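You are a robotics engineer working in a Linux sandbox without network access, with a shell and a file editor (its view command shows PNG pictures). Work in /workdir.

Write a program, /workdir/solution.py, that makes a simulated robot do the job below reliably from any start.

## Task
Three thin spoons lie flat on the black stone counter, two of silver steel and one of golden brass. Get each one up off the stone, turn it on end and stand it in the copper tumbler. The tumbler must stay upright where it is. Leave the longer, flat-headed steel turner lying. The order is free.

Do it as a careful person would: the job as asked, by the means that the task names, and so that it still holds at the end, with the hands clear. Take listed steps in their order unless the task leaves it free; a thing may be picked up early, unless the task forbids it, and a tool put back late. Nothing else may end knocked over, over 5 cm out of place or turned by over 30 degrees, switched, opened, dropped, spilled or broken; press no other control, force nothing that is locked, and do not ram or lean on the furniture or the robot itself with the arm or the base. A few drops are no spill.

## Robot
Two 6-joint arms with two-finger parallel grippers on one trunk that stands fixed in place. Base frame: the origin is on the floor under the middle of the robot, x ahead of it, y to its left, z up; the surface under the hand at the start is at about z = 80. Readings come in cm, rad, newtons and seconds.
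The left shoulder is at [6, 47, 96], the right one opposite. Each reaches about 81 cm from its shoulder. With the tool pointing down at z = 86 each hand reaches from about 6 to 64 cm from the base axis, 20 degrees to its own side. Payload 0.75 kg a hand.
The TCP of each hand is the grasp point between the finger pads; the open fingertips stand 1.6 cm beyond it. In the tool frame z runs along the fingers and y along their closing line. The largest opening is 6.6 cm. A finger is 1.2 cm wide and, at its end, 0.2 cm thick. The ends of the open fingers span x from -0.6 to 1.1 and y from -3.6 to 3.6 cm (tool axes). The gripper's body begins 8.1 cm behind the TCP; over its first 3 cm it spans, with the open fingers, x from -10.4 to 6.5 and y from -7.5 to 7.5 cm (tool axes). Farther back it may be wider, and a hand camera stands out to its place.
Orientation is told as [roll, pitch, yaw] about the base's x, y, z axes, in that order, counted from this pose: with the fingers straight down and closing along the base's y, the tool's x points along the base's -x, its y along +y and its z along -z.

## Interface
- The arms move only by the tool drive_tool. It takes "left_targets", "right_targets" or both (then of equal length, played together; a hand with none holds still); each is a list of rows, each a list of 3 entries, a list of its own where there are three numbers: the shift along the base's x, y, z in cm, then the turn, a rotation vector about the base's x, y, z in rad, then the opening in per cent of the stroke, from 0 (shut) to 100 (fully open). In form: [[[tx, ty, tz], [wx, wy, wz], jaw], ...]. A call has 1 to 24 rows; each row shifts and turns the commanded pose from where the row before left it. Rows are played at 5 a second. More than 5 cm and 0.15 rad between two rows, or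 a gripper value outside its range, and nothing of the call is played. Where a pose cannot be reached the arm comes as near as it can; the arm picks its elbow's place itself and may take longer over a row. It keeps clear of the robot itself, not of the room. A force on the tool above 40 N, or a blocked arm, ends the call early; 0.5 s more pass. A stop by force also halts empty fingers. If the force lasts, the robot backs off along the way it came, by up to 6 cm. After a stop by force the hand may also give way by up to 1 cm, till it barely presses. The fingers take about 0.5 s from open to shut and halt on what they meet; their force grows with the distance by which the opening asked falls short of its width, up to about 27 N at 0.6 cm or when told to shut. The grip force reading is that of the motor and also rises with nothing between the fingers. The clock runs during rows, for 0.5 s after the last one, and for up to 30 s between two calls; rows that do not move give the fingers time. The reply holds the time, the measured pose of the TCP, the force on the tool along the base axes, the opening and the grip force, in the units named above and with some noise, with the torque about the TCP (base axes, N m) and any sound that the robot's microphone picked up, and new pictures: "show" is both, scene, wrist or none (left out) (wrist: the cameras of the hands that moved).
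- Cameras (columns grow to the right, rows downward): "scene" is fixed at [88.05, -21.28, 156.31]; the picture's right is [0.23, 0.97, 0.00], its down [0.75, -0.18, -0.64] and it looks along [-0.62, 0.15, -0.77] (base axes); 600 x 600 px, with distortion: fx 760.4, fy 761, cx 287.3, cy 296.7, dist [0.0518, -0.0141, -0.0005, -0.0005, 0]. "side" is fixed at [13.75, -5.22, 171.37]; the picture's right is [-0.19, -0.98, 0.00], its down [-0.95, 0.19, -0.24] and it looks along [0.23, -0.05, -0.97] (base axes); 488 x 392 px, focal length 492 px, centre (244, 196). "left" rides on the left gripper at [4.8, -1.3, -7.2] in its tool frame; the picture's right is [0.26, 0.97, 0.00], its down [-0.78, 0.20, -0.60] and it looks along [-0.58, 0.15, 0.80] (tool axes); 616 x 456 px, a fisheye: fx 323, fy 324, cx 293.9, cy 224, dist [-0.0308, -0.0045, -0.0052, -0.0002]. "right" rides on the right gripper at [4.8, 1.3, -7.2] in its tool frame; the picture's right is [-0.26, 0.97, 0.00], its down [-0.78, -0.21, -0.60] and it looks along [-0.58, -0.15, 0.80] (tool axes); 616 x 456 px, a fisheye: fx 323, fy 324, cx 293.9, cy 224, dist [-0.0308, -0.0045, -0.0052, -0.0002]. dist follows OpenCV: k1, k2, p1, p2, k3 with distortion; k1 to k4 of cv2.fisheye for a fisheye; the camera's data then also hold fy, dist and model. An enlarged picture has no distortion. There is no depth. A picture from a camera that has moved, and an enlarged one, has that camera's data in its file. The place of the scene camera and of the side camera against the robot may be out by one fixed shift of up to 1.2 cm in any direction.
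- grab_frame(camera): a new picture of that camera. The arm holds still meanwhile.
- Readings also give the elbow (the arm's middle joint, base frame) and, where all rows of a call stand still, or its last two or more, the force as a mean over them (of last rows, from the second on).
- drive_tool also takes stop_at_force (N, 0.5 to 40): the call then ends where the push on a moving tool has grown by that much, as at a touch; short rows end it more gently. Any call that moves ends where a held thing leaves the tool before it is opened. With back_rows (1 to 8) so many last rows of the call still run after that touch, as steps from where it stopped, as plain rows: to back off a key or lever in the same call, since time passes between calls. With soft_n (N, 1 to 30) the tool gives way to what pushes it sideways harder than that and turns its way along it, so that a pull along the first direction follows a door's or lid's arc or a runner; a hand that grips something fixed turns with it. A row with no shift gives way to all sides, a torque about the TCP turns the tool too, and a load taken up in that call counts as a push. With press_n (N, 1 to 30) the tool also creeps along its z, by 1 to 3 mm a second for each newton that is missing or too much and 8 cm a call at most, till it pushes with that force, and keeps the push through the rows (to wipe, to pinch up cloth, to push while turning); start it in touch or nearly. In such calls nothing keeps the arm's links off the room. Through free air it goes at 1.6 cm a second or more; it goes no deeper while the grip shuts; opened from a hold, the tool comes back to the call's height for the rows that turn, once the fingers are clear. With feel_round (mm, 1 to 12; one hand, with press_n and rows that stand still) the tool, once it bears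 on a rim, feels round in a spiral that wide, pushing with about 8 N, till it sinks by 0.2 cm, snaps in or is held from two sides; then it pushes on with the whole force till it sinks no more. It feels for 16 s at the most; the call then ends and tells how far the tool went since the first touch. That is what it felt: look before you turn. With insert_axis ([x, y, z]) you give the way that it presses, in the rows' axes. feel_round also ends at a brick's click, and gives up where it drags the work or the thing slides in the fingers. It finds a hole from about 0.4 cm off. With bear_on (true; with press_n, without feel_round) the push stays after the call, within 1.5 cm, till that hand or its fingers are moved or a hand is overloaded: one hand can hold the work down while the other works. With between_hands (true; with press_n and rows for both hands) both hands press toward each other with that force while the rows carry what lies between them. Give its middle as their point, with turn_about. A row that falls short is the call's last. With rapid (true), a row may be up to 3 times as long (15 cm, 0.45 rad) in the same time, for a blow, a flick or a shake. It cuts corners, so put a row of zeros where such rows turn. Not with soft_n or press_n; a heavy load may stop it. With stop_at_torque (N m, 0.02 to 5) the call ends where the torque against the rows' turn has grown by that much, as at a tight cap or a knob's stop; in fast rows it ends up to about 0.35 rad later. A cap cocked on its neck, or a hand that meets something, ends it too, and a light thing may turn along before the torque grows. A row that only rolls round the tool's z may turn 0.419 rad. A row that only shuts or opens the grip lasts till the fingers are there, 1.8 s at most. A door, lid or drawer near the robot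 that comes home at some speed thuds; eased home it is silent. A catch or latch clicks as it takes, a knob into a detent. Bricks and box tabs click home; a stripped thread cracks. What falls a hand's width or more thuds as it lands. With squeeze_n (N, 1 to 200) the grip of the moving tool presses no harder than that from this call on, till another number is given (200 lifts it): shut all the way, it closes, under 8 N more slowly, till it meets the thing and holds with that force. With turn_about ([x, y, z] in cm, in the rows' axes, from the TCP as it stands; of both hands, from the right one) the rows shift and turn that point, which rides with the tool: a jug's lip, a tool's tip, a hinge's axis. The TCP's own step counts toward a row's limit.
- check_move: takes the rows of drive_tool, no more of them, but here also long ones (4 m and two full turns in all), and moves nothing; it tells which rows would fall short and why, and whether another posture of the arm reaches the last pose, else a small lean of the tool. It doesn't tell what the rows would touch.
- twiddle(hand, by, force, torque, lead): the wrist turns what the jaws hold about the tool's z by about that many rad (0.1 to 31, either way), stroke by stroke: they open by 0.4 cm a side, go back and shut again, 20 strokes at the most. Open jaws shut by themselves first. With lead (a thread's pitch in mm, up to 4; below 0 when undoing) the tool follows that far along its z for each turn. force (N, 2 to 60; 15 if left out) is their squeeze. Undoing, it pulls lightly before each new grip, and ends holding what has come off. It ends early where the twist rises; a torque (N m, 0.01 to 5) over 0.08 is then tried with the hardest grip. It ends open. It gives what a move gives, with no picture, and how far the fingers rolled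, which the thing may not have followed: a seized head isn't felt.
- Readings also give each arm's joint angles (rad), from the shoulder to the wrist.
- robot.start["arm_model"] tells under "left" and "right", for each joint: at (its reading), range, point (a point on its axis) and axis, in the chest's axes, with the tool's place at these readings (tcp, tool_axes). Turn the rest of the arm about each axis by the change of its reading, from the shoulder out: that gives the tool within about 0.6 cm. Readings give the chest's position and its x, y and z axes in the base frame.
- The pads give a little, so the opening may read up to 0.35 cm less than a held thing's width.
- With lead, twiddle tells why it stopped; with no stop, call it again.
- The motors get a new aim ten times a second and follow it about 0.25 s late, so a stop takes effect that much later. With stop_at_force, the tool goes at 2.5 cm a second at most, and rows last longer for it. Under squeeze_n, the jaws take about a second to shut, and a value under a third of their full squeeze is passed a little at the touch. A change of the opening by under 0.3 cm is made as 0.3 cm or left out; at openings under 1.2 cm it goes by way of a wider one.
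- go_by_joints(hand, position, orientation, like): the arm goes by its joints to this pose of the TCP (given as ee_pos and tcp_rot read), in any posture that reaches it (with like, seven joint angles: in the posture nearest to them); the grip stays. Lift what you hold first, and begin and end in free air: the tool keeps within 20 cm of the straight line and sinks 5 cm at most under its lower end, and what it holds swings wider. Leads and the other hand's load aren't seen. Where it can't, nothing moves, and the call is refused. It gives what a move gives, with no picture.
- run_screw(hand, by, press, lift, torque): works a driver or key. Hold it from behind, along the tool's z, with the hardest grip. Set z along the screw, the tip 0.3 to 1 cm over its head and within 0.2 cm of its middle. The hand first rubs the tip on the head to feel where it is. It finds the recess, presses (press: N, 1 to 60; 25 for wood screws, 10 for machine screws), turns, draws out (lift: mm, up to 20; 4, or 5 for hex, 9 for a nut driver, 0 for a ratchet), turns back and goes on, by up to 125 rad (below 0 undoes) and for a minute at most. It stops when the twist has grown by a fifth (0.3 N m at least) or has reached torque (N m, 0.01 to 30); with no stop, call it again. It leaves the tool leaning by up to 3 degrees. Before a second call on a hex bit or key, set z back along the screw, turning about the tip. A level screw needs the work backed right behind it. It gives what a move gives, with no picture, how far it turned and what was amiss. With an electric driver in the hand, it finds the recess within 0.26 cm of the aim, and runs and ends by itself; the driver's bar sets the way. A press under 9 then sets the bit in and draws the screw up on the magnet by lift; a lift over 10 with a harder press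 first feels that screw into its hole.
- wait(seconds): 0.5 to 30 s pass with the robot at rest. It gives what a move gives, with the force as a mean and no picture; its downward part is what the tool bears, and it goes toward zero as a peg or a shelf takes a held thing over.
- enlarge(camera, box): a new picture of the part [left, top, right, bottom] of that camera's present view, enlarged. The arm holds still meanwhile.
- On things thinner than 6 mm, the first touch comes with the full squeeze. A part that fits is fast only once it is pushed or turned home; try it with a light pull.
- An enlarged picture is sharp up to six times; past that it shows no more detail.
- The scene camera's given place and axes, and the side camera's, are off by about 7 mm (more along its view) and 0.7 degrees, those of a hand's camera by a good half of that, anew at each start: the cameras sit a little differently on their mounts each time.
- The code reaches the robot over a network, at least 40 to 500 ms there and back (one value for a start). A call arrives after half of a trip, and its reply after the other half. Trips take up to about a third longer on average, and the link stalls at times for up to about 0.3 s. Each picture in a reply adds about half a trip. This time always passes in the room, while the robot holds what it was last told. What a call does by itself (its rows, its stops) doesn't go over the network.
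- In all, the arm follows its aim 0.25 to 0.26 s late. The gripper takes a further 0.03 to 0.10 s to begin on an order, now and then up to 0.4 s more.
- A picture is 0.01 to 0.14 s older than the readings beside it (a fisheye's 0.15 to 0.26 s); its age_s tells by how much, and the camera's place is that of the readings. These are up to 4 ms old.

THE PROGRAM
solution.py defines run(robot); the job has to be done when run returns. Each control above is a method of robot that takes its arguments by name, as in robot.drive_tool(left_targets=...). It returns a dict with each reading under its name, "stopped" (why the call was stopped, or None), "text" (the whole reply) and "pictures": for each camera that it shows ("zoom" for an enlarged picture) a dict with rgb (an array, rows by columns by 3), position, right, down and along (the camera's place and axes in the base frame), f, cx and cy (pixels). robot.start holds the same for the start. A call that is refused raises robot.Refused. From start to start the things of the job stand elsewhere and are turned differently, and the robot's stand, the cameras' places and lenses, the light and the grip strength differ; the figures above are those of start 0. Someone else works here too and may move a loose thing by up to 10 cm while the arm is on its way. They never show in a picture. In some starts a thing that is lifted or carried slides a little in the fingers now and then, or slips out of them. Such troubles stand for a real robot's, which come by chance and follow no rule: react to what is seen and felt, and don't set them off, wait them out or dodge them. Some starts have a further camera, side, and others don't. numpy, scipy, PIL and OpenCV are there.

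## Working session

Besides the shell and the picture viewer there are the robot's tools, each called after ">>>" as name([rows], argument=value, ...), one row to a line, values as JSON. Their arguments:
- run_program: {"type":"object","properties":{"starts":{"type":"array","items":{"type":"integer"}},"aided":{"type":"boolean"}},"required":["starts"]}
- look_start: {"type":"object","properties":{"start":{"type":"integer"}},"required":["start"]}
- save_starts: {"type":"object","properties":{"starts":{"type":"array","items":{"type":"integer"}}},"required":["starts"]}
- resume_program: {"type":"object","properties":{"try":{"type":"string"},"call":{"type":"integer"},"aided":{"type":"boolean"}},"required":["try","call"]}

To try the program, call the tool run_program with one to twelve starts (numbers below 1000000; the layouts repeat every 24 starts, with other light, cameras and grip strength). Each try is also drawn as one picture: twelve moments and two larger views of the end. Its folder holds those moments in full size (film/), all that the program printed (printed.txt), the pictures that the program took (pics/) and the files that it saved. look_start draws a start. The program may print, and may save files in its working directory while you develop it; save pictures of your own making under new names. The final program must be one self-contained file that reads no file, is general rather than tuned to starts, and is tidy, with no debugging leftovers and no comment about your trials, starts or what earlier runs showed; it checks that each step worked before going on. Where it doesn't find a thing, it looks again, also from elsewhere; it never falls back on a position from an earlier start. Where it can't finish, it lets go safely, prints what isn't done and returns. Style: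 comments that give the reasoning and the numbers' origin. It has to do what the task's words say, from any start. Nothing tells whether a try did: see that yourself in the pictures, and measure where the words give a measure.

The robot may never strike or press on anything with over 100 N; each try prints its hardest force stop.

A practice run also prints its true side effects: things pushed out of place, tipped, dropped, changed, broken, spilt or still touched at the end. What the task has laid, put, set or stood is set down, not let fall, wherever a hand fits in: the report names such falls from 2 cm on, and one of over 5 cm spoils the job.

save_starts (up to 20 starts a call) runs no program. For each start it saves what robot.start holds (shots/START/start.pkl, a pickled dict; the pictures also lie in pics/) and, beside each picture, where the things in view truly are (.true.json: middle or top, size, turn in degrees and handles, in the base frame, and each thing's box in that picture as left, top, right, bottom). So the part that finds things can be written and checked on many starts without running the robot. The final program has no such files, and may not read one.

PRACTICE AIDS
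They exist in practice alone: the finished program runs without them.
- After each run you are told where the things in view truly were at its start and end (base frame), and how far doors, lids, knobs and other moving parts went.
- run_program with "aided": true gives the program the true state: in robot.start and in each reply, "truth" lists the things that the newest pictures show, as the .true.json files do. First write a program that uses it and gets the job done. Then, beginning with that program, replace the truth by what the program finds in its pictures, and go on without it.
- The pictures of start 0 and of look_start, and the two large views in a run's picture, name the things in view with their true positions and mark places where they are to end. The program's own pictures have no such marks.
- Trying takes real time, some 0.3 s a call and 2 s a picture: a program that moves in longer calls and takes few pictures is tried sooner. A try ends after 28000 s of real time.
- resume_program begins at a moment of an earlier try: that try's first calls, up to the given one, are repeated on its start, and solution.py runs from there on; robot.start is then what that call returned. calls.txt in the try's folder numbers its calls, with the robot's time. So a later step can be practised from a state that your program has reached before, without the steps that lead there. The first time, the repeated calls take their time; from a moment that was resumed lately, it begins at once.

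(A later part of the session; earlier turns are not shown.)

```bash
cd /workdir; mkdir -p dev; cat > dev/common.py <<'E'
import pickle, json, glob, numpy as np, cv2, os
def load(s):
    st=pickle.load(open(f'/workdir/shots/{s}/start.pkl','rb'))
    things={}
    for f in glob.glob(f'/workdir/shots/{s}/pics/*.true.json'):
        for t in json.load(open(f))['things']:
            key=(t['name'],tuple(t.get('centre',t.get('top'))))
            things[key]=t
    return st,list(things.values())
E
python3 - <<'E'
import sys; sys.path.insert(0,'dev')
from common import *
for s in range(40):
    st,th=load(s)
    print(s,list(st['pictures']),'L',st['left_ee_pos'],'R',st['right_ee_pos'],'chest',st['chest position'],st['chest axes'][0], 'scene',st['pictures']['scene']['position'], st['pictures']['scene']['rgb'].shape)
    for t in sorted(th,key=lambda t:t['name']):
        if 'drawer' in t['name'] or t['name']=='tumbler': continue
        print('    ',t['name'],t.get('centre'),t.get('size'),t.get('yaw'),t.get('foot_top_z'))
E
```

```text
0 ['scene', 'right', 'left', 'side'] L [34.88, 5.89, 101.12] R [43.59, -33.63, 101.52] chest [0.02, 0.02, 96.01] [1.0, -0.0002, 0.0] scene [ 88.05 -21.28 156.31] (600, 600, 3)
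     brass spoon [38.5, -31.6, 80.2] [17.0, 3.0, 0.5] 40.0 [80.0, 80.5]
     copper tumbler [48.9, -13.7, 84.9] [6.6, 6.7, 9.8] -74.0 [80.0, 89.8]
     steel spoon [36.3, 3.5, 80.2] [15.0, 3.0, 0.5] 88.0 [80.0, 80.5]
     steel spoon [55.4, 7.5, 80.2] [15.0, 3.0, 0.5] 175.0 [80.0, 80.5]
     steel turner [65.0, -28.9, 80.1] [22.0, 6.5, 0.3] -90.0 [80.0, 80.3]
1 ['scene', 'right', 'left', 'side'] L [34.01, 9.85, 98.93] R [36.61, -20.23, 101.64] chest [0.01, 0.01, 96.0] [1.0, -0.0002, 0.0] scene [ 74.61 -47.24 156.79] (600, 600, 3)
     brass spoon [36.3, -34.9, 80.2] [17.0, 3.0, 0.5] -139.0 [80.0, 80.5]
     copper tumbler [33.5, 2.2, 84.9] [6.6, 6.7, 9.8] 33.0 [80.0, 89.8]
     steel spoon [41.0, 25.1, 80.2] [15.0, 3.0, 0.5] 174.0 [80.0, 80.5]
     steel spoon [51.8, 2.7, 80.2] [15.0, 3.0, 0.5] 168.0 [80.0, 80.5]
     steel turner [58.8, -15.0, 80.1] [22.0, 6.5, 0.3] -90.0 [80.0, 80.3]
2 ['scene', 'right', 'left', 'side'] L [44.03, 32.22, 102.97] R [28.64, -4.59, 106.13] chest [0.0, -0.0, 95.98] [1.0, -0.0002, 0.0] scene [ 87.92 -22.48 140.41] (600, 600, 3)
     brass spoon [37.7, -4.9, 80.2] [17.0, 3.0, 0.5] 118.0 [80.0, 80.5]
     copper tumbler [50.3, -1.6, 84.9] [6.6, 6.7, 9.8] 92.0 [80.0, 89.8]
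     steel spoon [35.2, 20.4, 80.2] [15.0, 3.0, 0.5] 88.0 [80.0, 80.5]
     steel spoon [57.3, 18.5, 80.2] [15.0, 3.0, 0.5] -50.0 [80.0, 80.5]
     steel turner [65.0, -2.1, 80.1] [22.0, 6.5, 0.3] -90.0 [80.0, 80.3]
3 ['scene', 'right', 'left', 'side'] L [34.99, 22.93, 101.21] R [34.26, -9.1, 101.4] chest [-0.01, 0.01, 96.01] [1.0, -0.0002, 0.0] scene [ 63.65 -29.09 158.14] (600, 600, 3)
     brass spoon [47.5, -12.5, 80.2] [17.0, 3.0, 0.5] 175.0 [80.0, 80.5]
     copper tumbler [46.5, 5.1, 84.9] [6.6, 6.7, 9.8] 11.0 [80.0, 89.8]
     steel spoon [39.4, 25.1, 80.2] [15.0, 3.0, 0.5] -95.0 [80.0, 80.5]
     steel spoon [56.7, 22.3, 80.2] [15.0, 3.0, 0.5] -169.0 [80.0, 80.5]
     steel turner [65.0, 2.1, 80.1] [22.0, 6.5, 0.3] -90.0 [80.0, 80.3]
4 ['scene', 'right', 'left', 'side'] L [37.4, 23.65, 106.04] R [34.35, -8.65, 102.97] chest [0.02, 0.02, 95.97] [1.0, 0.0, 0.0] scene [ 81.55  58.27 136.09] (600, 600, 3)
     brass spoon [49.0, -14.4, 80.2] [17.0, 3.0, 0.5] 106.0 [80.0, 80.5]
     copper tumbler [33.8, 2.8, 84.9] [6.6, 6.7, 9.8] -42.0 [80.0, 89.8]
     steel spoon [38.6, 28.3, 80.2] [15.0, 3.0, 0.5] -45.0 [80.0, 80.5]
     steel spoon [51.6, 17.4, 80.2] [15.0, 3.0, 0.5] -95.0 [80.0, 80.5]
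     steel turner [65.0, -4.6, 80.1] [22.0, 6.5, 0.3] -90.0 [80.0, 80.3]
5 ['scene', 'right', 'left', 'side'] L [31.87, 15.51, 105.36] R [34.74, -6.72, 98.87] chest [0.0, -0.0, 96.0] [1.0, 0.0, 0.0] scene [ 76.53  43.12 149.54] (600, 600, 3)
     brass spoon [32.1, -21.4, 80.2] [17.0, 3.0, 0.5] -76.0 [80.0, 80.5]
     copper tumbler [40.7, -1.4, 84.9] [6.6, 6.7, 9.8] 53.0 [80.0, 89.8]
     steel spoon [37.1, 25.5, 80.2] [15.0, 3.0, 0.5] -26.0 [80.0, 80.5]
     steel spoon [54.8, 18.9, 80.2] [15.0, 3.0, 0.5] 75.0 [80.0, 80.5]
     steel turner [65.0, -5.5, 80.1] [22.0, 6.5, 0.3] -90.0 [80.0, 80.3]
6 ['scene', 'right', 'left', 'side'] L [36.03, 21.2, 101.7] R [34.71, -7.03, 103.6] chest [-0.01, -0.02, 96.0] [1.0, 0.0, 0.0] scene [ 74.92 -66.   184.98] (600, 600, 3)
     brass spoon [46.3, -25.2, 80.2] [17.0, 3.0, 0.5] 15.0 [80.0, 80.5]
     copper tumbler [35.6, 0.4, 84.9] [6.6, 6.7, 9.8] 17.0 [80.0, 89.8]
     steel spoon [32.8, 32.2, 80.2] [15.0, 3.0, 0.5] 169.0 [80.0, 80.5]
     steel spoon [58.8, 27.8, 80.2] [15.0, 3.0, 0.5] -130.0 [80.0, 80.5]
     steel turner [65.0, -4.0, 80.1] [22.0, 6.5, 0.3] -90.0 [80.0, 80.3]
7 ['scene', 'right', 'left', 'side'] L [36.97, 19.46, 98.97] R [26.02, -12.76, 110.02] chest [-0.02, -0.01, 96.02] [1.0, -0.0002, 0.0] scene [ 62.4  -40.64 160.48] (600, 600, 3)
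     brass spoon [43.7, -22.9, 80.2] [17.0, 3.0, 0.5] 81.0 [80.0, 80.5]
     copper tumbler [28.4, -11.2, 84.9] [6.6, 6.7, 9.8] -155.0 [80.0, 89.8]
     steel spoon [30.5, 24.0, 80.2] [15.0, 3.0, 0.5] -146.0 [80.0, 80.5]
     steel spoon [43.3, 11.2, 80.2] [15.0, 3.0, 0.5] -83.0 [80.0, 80.5]
     steel turner [54.4, -15.0, 80.1] [22.0, 6.5, 0.3] -90.0 [80.0, 80.3]
8 ['scene', 'right', 'left', 'side'] L [33.21, 34.64, 101.22] R [28.97, 0.84, 98.77] chest [0.0, 0.01, 96.0] [1.0, 0.0, 0.0] scene [ 61.41 -41.5  148.74] (600, 600, 3)
     brass spoon [38.2, -4.4, 80.2] [17.0, 3.0, 0.5] -115.0 [80.0, 80.5]
     copper tumbler [38.7, 12.9, 84.9] [6.6, 6.7, 9.8] 23.0 [80.0, 89.8]
     steel spoon [30.3, 32.7, 80.2] [15.0, 3.0, 0.5] 91.0 [80.0, 80.5]
     steel spoon [50.4, 33.9, 80.2] [15.0, 3.0, 0.5] 103.0 [80.0, 80.5]
     steel turner [65.0, 0.9, 80.1] [22.0, 6.5, 0.3] -90.0 [80.0, 80.3]
9 ['scene', 'right', 'left', 'side'] L [28.19, 6.87, 105.79] R [31.45, -16.35, 110.58] chest [-0.01, -0.0, 96.0] [1.0, -0.0002, 0.0] scene [ 73.55 -71.02 139.89] (600, 600, 3)
     brass spoon [53.3, -30.6, 80.2] [17.0, 3.0, 0.5] 49.0 [80.0, 80.5]
     copper tumbler [32.3, -17.8, 84.9] [6.6, 6.7, 9.8] 103.0 [80.0, 89.8]
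     steel spoon [35.1, 14.8, 80.2] [15.0, 3.0, 0.5] 137.0 [80.0, 80.5]
     steel spoon [50.8, 18.2, 80.2] [15.0, 3.0, 0.5] -105.0 [80.0, 80.5]
10 ['scene', 'right', 'left', 'side'] L [38.94, 36.05, 107.42] R [35.21, -3.08, 98.76] chest [-0.0, -0.0, 95.99] [1.0, -0.0002, 0.0] scene [ 80.14  54.28 154.8 ] (600, 600, 3)
     brass spoon [58.2, -8.5, 80.2] [17.0, 3.0, 0.5] -134.0 [80.0, 80.5]
     copper tumbler [45.4, 1.4, 84.9] [6.6, 6.7, 9.8] 102.0 [80.0, 89.8]
     steel spoon [40.8, 32.9, 80.2] [15.0, 3.0, 0.5] -149.0 [80.0, 80.5]
     steel spoon [57.2, 29.6, 80.2] [15.0, 3.0, 0.5] 23.0 [80.0, 80.5]
     steel turner [70.0, -0.9, 80.1] [22.0, 6.5, 0.3] -90.0 [80.0, 80.3]
11 ['scene', 'right', 'left', 'side'] L [35.44, 22.29, 105.5] R [34.87, -6.01, 98.89] chest [0.0, 0.01, 96.0] [1.0, 0.0, 0.0] scene [-22.03  46.35 142.97] (600, 600, 3)
     brass spoon [44.2, -23.2, 80.2] [17.0, 3.0, 0.5] 79.0 [80.0, 80.5]
     copper tumbler [32.2, 8.1, 84.9] [6.6, 6.7, 9.8] -126.0 [80.0, 89.8]
     steel spoon [30.4, 31.8, 80.2] [15.0, 3.0, 0.5] -175.0 [80.0, 80.5]
     steel spoon [50.3, 21.8, 80.2] [15.0, 3.0, 0.5] -35.0 [80.0, 80.5]
     steel turner [65.0, -0.1, 80.1] [22.0, 6.5, 0.3] -90.0 [80.0, 80.3]
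12 ['scene', 'right', 'left', 'side'] L [31.87, 15.51, 102.84] R [38.0, -17.38, 99.06] chest [0.0, 0.02, 96.0] [1.0, -0.0002, 0.0] scene [ 88.01  47.4  141.89] (600, 600, 3)
     brass spoon [49.8, -27.7, 80.2] [17.0, 3.0, 0.5] 108.0 [80.0, 80.5]
     copper tumbler [35.9, 3.9, 84.9] [6.6, 6.7, 9.8] -117.0 [80.0, 89.8]
     steel spoon [54.6, 14.1, 80.2] [15.0, 3.0, 0.5] -95.0 [80.0, 80.5]
     steel spoon [65.0, 19.6, 80.2] [15.0, 3.0, 0.5] 118.0 [80.0, 80.5]
     steel turner [70.0, -12.1, 80.1] [22.0, 6.5, 0.3] -90.0 [80.0, 80.3]
13 ['scene', 'right', 'left', 'side'] L [34.33, 24.0, 105.58] R [33.74, -10.77, 103.78] chest [-0.0, -0.01, 95.99] [1.0, 0.0, 0.0] scene [ 75.83  49.97 148.77] (600, 600, 3)
     brass spoon [54.0, -20.0, 80.2] [17.0, 3.0, 0.5] 114.0 [80.0, 80.5]
     copper tumbler [35.3, -2.0, 84.9] [6.6, 6.7, 9.8] -29.0 [80.0, 89.8]
     steel spoon [36.6, 20.9, 80.2] [15.0, 3.0, 0.5] 130.0 [80.0, 80.5]
     steel spoon [56.0, 23.7, 80.2] [15.0, 3.0, 0.5] 11.0 [80.0, 80.5]
     steel turner [70.0, -3.2, 80.1] [22.0, 6.5, 0.3] -90.0 [80.0, 80.3]
14 ['scene', 'right', 'left', 'side'] L [32.74, 13.5, 105.89] R [27.55, -9.1, 106.37] chest [0.0, 0.01, 96.0] [1.0, -0.0002, 0.0] scene [  68.34 -105.87  155.63] (600, 600, 3)
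     brass spoon [30.9, -32.3, 80.2] [17.0, 3.0, 0.5] -147.0 [80.0, 80.5]
     copper tumbler [28.9, 3.5, 84.9] [6.6, 6.7, 9.8] -121.0 [80.0, 89.8]
     steel spoon [40.9, 16.2, 80.2] [15.0, 3.0, 0.5] -29.0 [80.0, 80.5]
     steel spoon [60.0, 11.5, 80.2] [15.0, 3.0, 0.5] 128.0 [80.0, 80.5]
15 ['scene', 'right', 'left', 'side'] L [37.76, 28.26, 106.66] R [27.94, -7.76, 106.9] chest [0.01, -0.01, 96.01] [1.0, -0.0002, 0.0] scene [ 87.13   6.41 159.15] (600, 600, 3)
     brass spoon [46.9, -18.0, 80.2] [17.0, 3.0, 0.5] -150.0 [80.0, 80.5]
     copper tumbler [52.0, 3.8, 84.9] [6.6, 6.7, 9.8] 34.0 [80.0, 89.8]
     steel spoon [40.3, 17.5, 80.2] [15.0, 3.0, 0.5] -106.0 [80.0, 80.5]
     steel spoon [49.3, 30.4, 80.2] [15.0, 3.0, 0.5] -5.0 [80.0, 80.5]
16 ['scene', 'right', 'left', 'side'] L [36.3, 20.85, 105.05] R [34.4, -8.25, 101.39] chest [-0.0, -0.02, 96.02] [1.0, 0.0, 0.0] scene [ 92.05  -6.41 161.11] (600, 600, 3)
     brass spoon [47.3, -24.6, 80.2] [17.0, 3.0, 0.5] -34.0 [80.0, 80.5]
     copper tumbler [57.0, 2.3, 84.9] [6.6, 6.7, 9.8] -59.0 [80.0, 89.8]
     steel spoon [53.0, 28.6, 80.2] [15.0, 3.0, 0.5] 158.0 [80.0, 80.5]
     steel spoon [57.2, 17.5, 80.2] [15.0, 3.0, 0.5] -176.0 [80.0, 80.5]
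     steel turner [70.0, -10.2, 80.1] [22.0, 6.5, 0.3] -90.0 [80.0, 80.3]
17 ['scene', 'right', 'left', 'side'] L [30.8, 17.62, 107.06] R [33.57, -11.32, 98.97] chest [0.01, 0.0, 96.0] [1.0, -0.0002, 0.0] scene [ 70.04  51.93 152.08] (600, 600, 3)
     brass spoon [42.8, -21.8, 80.2] [17.0, 3.0, 0.5] 3.0 [80.0, 80.5]
     copper tumbler [38.7, -5.7, 84.9] [6.6, 6.7, 9.8] -29.0 [80.0, 89.8]
     steel spoon [31.3, 30.8, 80.2] [15.0, 3.0, 0.5] 163.0 [80.0, 80.5]
     steel spoon [49.1, 9.2, 80.2] [15.0, 3.0, 0.5] 20.0 [80.0, 80.5]
     steel turner [61.5, -10.0, 80.1] [22.0, 6.5, 0.3] -90.0 [80.0, 80.3]
18 ['scene', 'right', 'left', 'side'] L [28.02, 7.71, 104.81] R [44.04, -34.84, 102.8] chest [-0.01, 0.0, 96.0] [1.0, -0.0002, 0.0] scene [ -0.58 -38.42 161.69] (600, 600, 3)
     brass spoon [39.2, -30.7, 80.2] [17.0, 3.0, 0.5] -41.0 [80.0, 80.5]
     copper tumbler [44.7, -14.2, 84.9] [6.6, 6.7, 9.8] 153.0 [80.0, 89.8]
     steel spoon [34.8, 7.0, 80.2] [15.0, 3.0, 0.5] 51.0 [80.0, 80.5]
     steel spoon [55.5, 9.3, 80.2] [15.0, 3.0, 0.5] -78.0 [80.0, 80.5]
     steel turner [70.0, -18.5, 80.1] [22.0, 6.5, 0.3] -90.0 [80.0, 80.3]
19 ['scene', 'right', 'left', 'side'] L [38.48, 44.17, 102.01] R [35.4, -0.38, 98.77] chest [-0.0, 0.01, 95.99] [1.0, 0.0, 0.0] scene [ 78.65 -34.54 154.46] (600, 600, 3)
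     brass spoon [30.8, -10.1, 80.2] [17.0, 3.0, 0.5] 141.0 [80.0, 80.5]
     copper tumbler [38.4, 16.0, 84.9] [6.6, 6.7, 9.8] -109.0 [80.0, 89.8]
     steel spoon [50.6, 44.5, 80.2] [15.0, 3.0, 0.5] -43.0 [80.0, 80.5]
     steel spoon [57.9, 29.3, 80.2] [15.0, 3.0, 0.5] 66.0 [80.0, 80.5]
     steel turner [65.0, 7.5, 80.1] [22.0, 6.5, 0.3] -90.0 [80.0, 80.3]
20 ['scene', 'right', 'left', 'side'] L [27.01, 10.55, 106.08] R [40.57, -20.32, 98.99] chest [0.01, -0.01, 96.02] [1.0, -0.0002, 0.0] scene [  4.27  39.44 157.41] (600, 600, 3)
     brass spoon [38.3, -40.3, 80.2] [17.0, 3.0, 0.5] -68.0 [80.0, 80.5]
     copper tumbler [29.1, -4.3, 84.9] [6.6, 6.7, 9.8] -13.0 [80.0, 89.8]
     steel spoon [47.5, 20.2, 80.2] [15.0, 3.0, 0.5] -9.0 [80.0, 80.5]
     steel spoon [52.0, 8.7, 80.2] [15.0, 3.0, 0.5] -172.0 [80.0, 80.5]
     steel turner [65.0, -16.2, 80.1] [22.0, 6.5, 0.3] -90.0 [80.0, 80.3]
21 ['scene', 'right', 'left', 'side'] L [30.5, 18.03, 107.34] R [27.56, -8.98, 107.05] chest [0.01, -0.0, 95.99] [1.0, 0.0, 0.0] scene [ 61.4  -68.7  192.39] (600, 600, 3)
     brass spoon [44.9, -27.9, 80.2] [17.0, 3.0, 0.5] 113.0 [80.0, 80.5]
     copper tumbler [29.0, -7.5, 84.9] [6.6, 6.7, 9.8] 124.0 [80.0, 89.8]
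     steel spoon [39.8, 32.3, 80.2] [15.0, 3.0, 0.5] -43.0 [80.0, 80.5]
     steel spoon [61.7, 16.0, 80.2] [15.0, 3.0, 0.5] -143.0 [80.0, 80.5]
22 ['scene', 'right', 'left', 'side'] L [33.1, 25.64, 108.57] R [35.01, -4.72, 98.8] chest [0.01, -0.0, 96.01] [1.0, -0.0002, 0.0] scene [ 75.73  43.21 161.26] (600, 600, 3)
     brass spoon [40.5, -31.2, 80.2] [17.0, 3.0, 0.5] 39.0 [80.0, 80.5]
     copper tumbler [39.5, 2.3, 84.9] [6.6, 6.7, 9.8] -39.0 [80.0, 89.8]
     steel spoon [42.5, 34.7, 80.2] [15.0, 3.0, 0.5] 13.0 [80.0, 80.5]
     steel spoon [62.5, 26.2, 80.2] [15.0, 3.0, 0.5] 69.0 [80.0, 80.5]
     steel turner [74.3, -10.0, 80.1] [22.0, 6.5, 0.3] -90.0 [80.0, 80.3]
23 ['scene', 'right', 'left', 'side'] L [38.05, 25.85, 106.55] R [35.2, -3.64, 102.91] chest [0.01, -0.01, 95.99] [1.0, 0.0, 0.0] scene [ 85.   -12.14 160.99] (600, 600, 3)
     brass spoon [37.0, -10.4, 80.2] [17.0, 3.0, 0.5] 92.0 [80.0, 80.5]
     copper tumbler [34.1, 10.4, 84.9] [6.6, 6.7, 9.8] -97.0 [80.0, 89.8]
     steel spoon [46.4, 29.2, 80.2] [15.0, 3.0, 0.5] 47.0 [80.0, 80.5]
     steel spoon [64.6, 19.8, 80.2] [15.0, 3.0, 0.5] 2.0 [80.0, 80.5]
     steel turner [70.0, -0.3, 80.1] [22.0, 6.5, 0.3] -90.0 [80.0, 80.3]
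24 ['scene', 'right', 'left', 'side'] L [34.53, 7.82, 101.89] R [35.3, -22.41, 105.12] chest [0.01, 0.01, 96.01] [1.0, -0.0002, 0.0] scene [ 82.14  16.65 154.17] (600, 600, 3)
     brass spoon [38.5, -31.6, 80.2] [17.0, 3.0, 0.5] 40.0 [80.0, 80.5]
     copper tumbler [48.9, -13.7, 84.9] [6.6, 6.7, 9.8] -74.0 [80.0, 89.8]
     steel spoon [36.3, 3.5, 80.2] [15.0, 3.0, 0.5] 88.0 [80.0, 80.5]
     steel spoon [55.4, 7.5, 80.2] [15.0, 3.0, 0.5] 175.0 [80.0, 80.5]
     steel turner [65.0, -28.9, 80.1] [22.0, 6.5, 0.3] -90.0 [80.0, 80.3]
25 ['scene', 'right', 'left', 'side'] L [33.37, 12.04, 105.5] R [33.32, -11.94, 102.2] chest [-0.01, 0.01, 96.02] [1.0, -0.0002, 0.0] scene [ 80.96   5.62 163.79] (600, 600, 3)
     brass spoon [36.3, -34.9, 80.2] [17.0, 3.0, 0.5] -139.0 [80.0, 80.5]
     copper tumbler [33.5, 2.2, 84.9] [6.6, 6.7, 9.8] 33.0 [80.0, 89.8]
     steel spoon [41.0, 25.1, 80.2] [15.0, 3.0, 0.5] 174.0 [80.0, 80.5]
     steel spoon [51.8, 2.7, 80.2] [15.0, 3.0, 0.5] 168.0 [80.0, 80.5]
     steel turner [58.8, -15.0, 80.1] [22.0, 6.5, 0.3] -90.0 [80.0, 80.3]
26 ['scene', 'right', 'left', 'side'] L [33.82, 24.56, 105.89] R [34.33, -8.45, 98.97] chest [-0.0, -0.0, 96.0] [1.0, 0.0, 0.0] scene [-13.71  46.98 134.01] (600, 600, 3)
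     brass spoon [37.7, -4.9, 80.2] [17.0, 3.0, 0.5] 118.0 [80.0, 80.5]
     copper tumbler [50.3, -1.6, 84.9] [6.6, 6.7, 9.8] 92.0 [80.0, 89.8]
     steel spoon [35.2, 20.4, 80.2] [15.0, 3.0, 0.5] 88.0 [80.0, 80.5]
     steel spoon [57.3, 18.5, 80.2] [15.0, 3.0, 0.5] -50.0 [80.0, 80.5]
     steel turner [65.0, -2.1, 80.1] [22.0, 6.5, 0.3] -90.0 [80.0, 80.3]
27 ['scene', 'right', 'left', 'side'] L [38.31, 28.86, 106.51] R [28.69, -4.33, 104.88] chest [0.0, 0.0, 95.99] [1.0, 0.0, 0.0] scene [ 67.62 -30.7  155.38] (600, 600, 3)
     brass spoon [47.5, -12.5, 80.2] [17.0, 3.0, 0.5] 175.0 [80.0, 80.5]
     copper tumbler [46.5, 5.1, 84.9] [6.6, 6.7, 9.8] 11.0 [80.0, 89.8]
     steel spoon [39.4, 25.1, 80.2] [15.0, 3.0, 0.5] -95.0 [80.0, 80.5]
     steel spoon [56.7, 22.3, 80.2] [15.0, 3.0, 0.5] -169.0 [80.0, 80.5]
     steel turner [65.0, 2.1, 80.1] [22.0, 6.5, 0.3] -90.0 [80.0, 80.3]
28 ['scene', 'right', 'left', 'side'] L [40.37, 32.04, 102.94] R [34.02, -9.77, 102.05] chest [0.02, 0.01, 96.01] [1.0, 0.0, 0.0] scene [ 79.41 -22.18 157.79] (600, 600, 3)
     brass spoon [49.0, -14.4, 80.2] [17.0, 3.0, 0.5] 106.0 [80.0, 80.5]
     copper tumbler [33.8, 2.8, 84.9] [6.6, 6.7, 9.8] -42.0 [80.0, 89.8]
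     steel spoon [38.6, 28.3, 80.2] [15.0, 3.0, 0.5] -45.0 [80.0, 80.5]
     steel spoon [51.6, 17.4, 80.2] [15.0, 3.0, 0.5] -95.0 [80.0, 80.5]
     steel turner [65.0, -4.6, 80.1] [22.0, 6.5, 0.3] -90.0 [80.0, 80.3]
29 ['scene', 'right', 'left', 'side'] L [32.02, 15.22, 105.1] R [27.88, -7.98, 105.36] chest [-0.0, -0.0, 95.99] [1.0, -0.0002, 0.0] scene [ 74.49 -33.48 157.45] (600, 600, 3)
     brass spoon [32.1, -21.4, 80.2] [17.0, 3.0, 0.5] -76.0 [80.0, 80.5]
     copper tumbler [40.7, -1.4, 84.9] [6.6, 6.7, 9.8] 53.0 [80.0, 89.8]
     steel spoon [37.1, 25.5, 80.2] [15.0, 3.0, 0.5] -27.0 [80.0, 80.5]
     steel spoon [54.8, 18.9, 80.2] [15.0, 3.0, 0.5] 75.0 [80.0, 80.5]
     steel turner [65.0, -5.5, 80.1] [22.0, 6.5, 0.3] -90.0 [80.0, 80.3]
30 ['scene', 'right', 'left', 'side'] L [31.04, 17.18, 109.8] R [28.54, -5.08, 107.25] chest [-0.01, 0.0, 96.0] [1.0, -0.0002, 0.0] scene [ 48.55 -65.53 143.19] (600, 600, 3)
     brass spoon [46.3, -25.2, 80.2] [17.0, 3.0, 0.5] 15.0 [80.0, 80.5]
     copper tumbler [35.6, 0.4, 84.9] [6.6, 6.7, 9.8] 17.0 [80.0, 89.8]
     steel spoon [32.8, 32.2, 80.2] [15.0, 3.0, 0.5] 169.0 [80.0, 80.5]
     steel spoon [58.8, 27.8, 80.2] [15.0, 3.0, 0.5] -130.0 [80.0, 80.5]
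31 ['scene', 'right', 'left', 'side'] L [33.12, 12.41, 102.93] R [32.66, -13.73, 102.43] chest [0.01, -0.01, 96.01] [1.0, -0.0002, 0.0] scene [ 64.97  31.72 162.78] (600, 600, 3)
     brass spoon [43.7, -22.9, 80.2] [17.0, 3.0, 0.5] 81.0 [80.0, 80.5]
     copper tumbler [28.4, -11.2, 84.9] [6.6, 6.7, 9.8] -155.0 [80.0, 89.8]
     steel spoon [30.5, 24.0, 80.2] [15.0, 3.0, 0.5] -146.0 [80.0, 80.5]
     steel spoon [43.3, 11.2, 80.2] [15.0, 3.0, 0.5] -83.0 [80.0, 80.5]
     steel turner [54.4, -15.0, 80.1] [22.0, 6.5, 0.3] -90.0 [80.0, 80.3]
32 ['scene', 'right', 'left', 'side'] L [33.45, 37.38, 105.35] R [35.41, -0.07, 98.72] chest [-0.02, -0.02, 96.0] [1.0, 0.0, 0.0] scene [ 69.78 -25.51 156.55] (600, 600, 3)
     brass spoon [38.2, -4.4, 80.2] [17.0, 3.0, 0.5] -115.0 [80.0, 80.5]
     copper tumbler [38.7, 12.9, 84.9] [6.6, 6.7, 9.8] 23.0 [80.0, 89.8]
     steel spoon [30.3, 32.7, 80.2] [15.0, 3.0, 0.5] 91.0 [80.0, 80.5]
     steel spoon [50.4, 33.9, 80.2] [15.0, 3.0, 0.5] 103.0 [80.0, 80.5]
     steel turner [65.0, 0.9, 80.1] [22.0, 6.5, 0.3] -90.0 [80.0, 80.3]
33 ['scene', 'right', 'left', 'side'] L [33.87, 10.31, 103.73] R [30.71, -17.67, 106.89] chest [-0.03, 0.03, 96.01] [1.0, -0.0002, 0.0] scene [ 71.87 -40.28 167.78] (600, 600, 3)
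     brass spoon [53.3, -30.6, 80.2] [17.0, 3.0, 0.5] 49.0 [80.0, 80.5]
     copper tumbler [32.3, -17.8, 84.9] [6.6, 6.7, 9.8] 103.0 [80.0, 89.8]
     steel spoon [35.1, 14.8, 80.2] [15.0, 3.0, 0.5] 137.0 [80.0, 80.5]
     steel spoon [50.8, 18.2, 80.2] [15.0, 3.0, 0.5] -105.0 [80.0, 80.5]
34 ['scene', 'right', 'left', 'side'] L [35.14, 22.76, 106.18] R [35.33, -1.82, 98.75] chest [0.01, -0.01, 95.99] [1.0, -0.0002, 0.0] scene [ 64.54 -48.82 149.24] (600, 600, 3)
     brass spoon [58.2, -8.5, 80.2] [17.0, 3.0, 0.5] -134.0 [80.0, 80.5]
     copper tumbler [45.4, 1.4, 84.9] [6.6, 6.7, 9.8] 102.0 [80.0, 89.8]
     steel spoon [40.8, 32.9, 80.2] [15.0, 3.0, 0.5] -149.0 [80.0, 80.5]
     steel spoon [57.2, 29.6, 80.2] [15.0, 3.0, 0.5] 23.0 [80.0, 80.5]
     steel turner [70.0, -0.9, 80.1] [22.0, 6.5, 0.3] -90.0 [80.0, 80.3]
35 ['scene', 'right', 'left', 'side'] L [45.61, 33.9, 103.31] R [35.18, -4.24, 103.43] chest [-0.01, -0.02, 95.99] [1.0, 0.0, 0.0] scene [-17.39  29.41 158.83] (600, 600, 3)
     brass spoon [44.2, -23.2, 80.2] [17.0, 3.0, 0.5] 79.0 [80.0, 80.5]
     copper tumbler [32.2, 8.1, 84.9] [6.6, 6.7, 9.8] -126.0 [80.0, 89.8]
     steel spoon [30.4, 31.8, 80.2] [15.0, 3.0, 0.5] -175.0 [80.0, 80.5]
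     steel spoon [50.3, 21.8, 80.2] [15.0, 3.0, 0.5] -35.0 [80.0, 80.5]
     steel turner [65.0, -0.1, 80.1] [22.0, 6.5, 0.3] -90.0 [80.0, 80.3]
36 ['scene', 'right', 'left', 'side'] L [32.78, 13.53, 104.11] R [32.81, -13.3, 102.31] chest [0.01, 0.0, 96.0] [1.0, 0.0, 0.0] scene [ 75.15 -39.33 164.65] (600, 600, 3)
     brass spoon [49.8, -27.7, 80.2] [17.0, 3.0, 0.5] 108.0 [80.0, 80.5]
     copper tumbler [35.9, 3.9, 84.9] [6.6, 6.7, 9.8] -117.0 [80.0, 89.8]
     steel spoon [54.6, 14.1, 80.2] [15.0, 3.0, 0.5] -95.0 [80.0, 80.5]
     steel spoon [65.0, 19.6, 80.2] [15.0, 3.0, 0.5] 118.0 [80.0, 80.5]
     steel turner [70.0, -12.1, 80.1] [22.0, 6.5, 0.3] -90.0 [80.0, 80.3]
37 ['scene', 'right', 'left', 'side'] L [34.9, 23.17, 104.87] R [34.7, -6.91, 98.88] chest [-0.0, 0.01, 96.01] [1.0, 0.0, 0.0] scene [ 92.01   4.63 157.58] (600, 600, 3)
     brass spoon [54.0, -20.0, 80.2] [17.0, 3.0, 0.5] 114.0 [80.0, 80.5]
     copper tumbler [35.3, -2.0, 84.9] [6.6, 6.7, 9.8] -29.0 [80.0, 89.8]
     steel spoon [36.6, 20.9, 80.2] [15.0, 3.0, 0.5] 130.0 [80.0, 80.5]
     steel spoon [56.0, 23.7, 80.2] [15.0, 3.0, 0.5] 11.0 [80.0, 80.5]
     steel turner [70.0, -3.2, 80.1] [22.0, 6.5, 0.3] -90.0 [80.0, 80.3]
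38 ['scene', 'right', 'left', 'side'] L [31.23, 16.76, 109.95] R [26.54, -11.67, 107.38] chest [-0.01, 0.0, 96.0] [1.0, -0.0002, 0.0] scene [ 49.7   63.32 136.9 ] (600, 600, 3)
     brass spoon [30.9, -32.3, 80.2] [17.0, 3.0, 0.5] -147.0 [80.0, 80.5]
     copper tumbler [28.9, 3.5, 84.9] [6.6, 6.7, 9.8] -121.0 [80.0, 89.8]
     steel spoon [40.9, 16.2, 80.2] [15.0, 3.0, 0.5] -29.0 [80.0, 80.5]
     steel spoon [60.0, 11.5, 80.2] [15.0, 3.0, 0.5] 128.0 [80.0, 80.5]
39 ['scene', 'right', 'left', 'side'] L [30.84, 17.41, 107.45] R [34.22, -8.79, 98.89] chest [-0.0, 0.01, 96.01] [1.0, 0.0, 0.0] scene [ 89.     5.68 157.59] (600, 600, 3)
     brass spoon [46.9, -18.0, 80.2] [17.0, 3.0, 0.5] -150.0 [80.0, 80.5]
     copper tumbler [52.0, 3.9, 84.9] [6.6, 6.7, 9.8] 34.0 [80.0, 89.8]
     steel spoon [40.3, 17.5, 80.2] [15.0, 3.0, 0.5] -106.0 [80.0, 80.5]
     steel spoon [49.3, 30.4, 80.2] [15.0, 3.0, 0.5] -5.0 [80.0, 80.5]
     steel turner [65.0, -2.0, 80.1] [22.0, 6.5, 0.3] -90.0 [80.0, 80.3]
```

```bash
cd /workdir; python3 - <<'E'
import sys; sys.path.insert(0,'dev')
from common import *
for b in range(2):
    ims=[]
    for s in range(b*12,b*12+12):
        st,th=load(s)
        im=cv2.resize(st['pictures']['scene']['rgb'],(480,480),interpolation=cv2.INTER_AREA)[:,:,::-1].copy()
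        cv2.putText(im,str(s),(5,25),0,0.9,(0,0,255),2)
        ims.append(im)
    cv2.imwrite(f'dev/scene{b}.png',np.vstack([np.hstack(ims[i*4:i*4+4]) for i in range(3)]))
E
```

```text
(no output)
```

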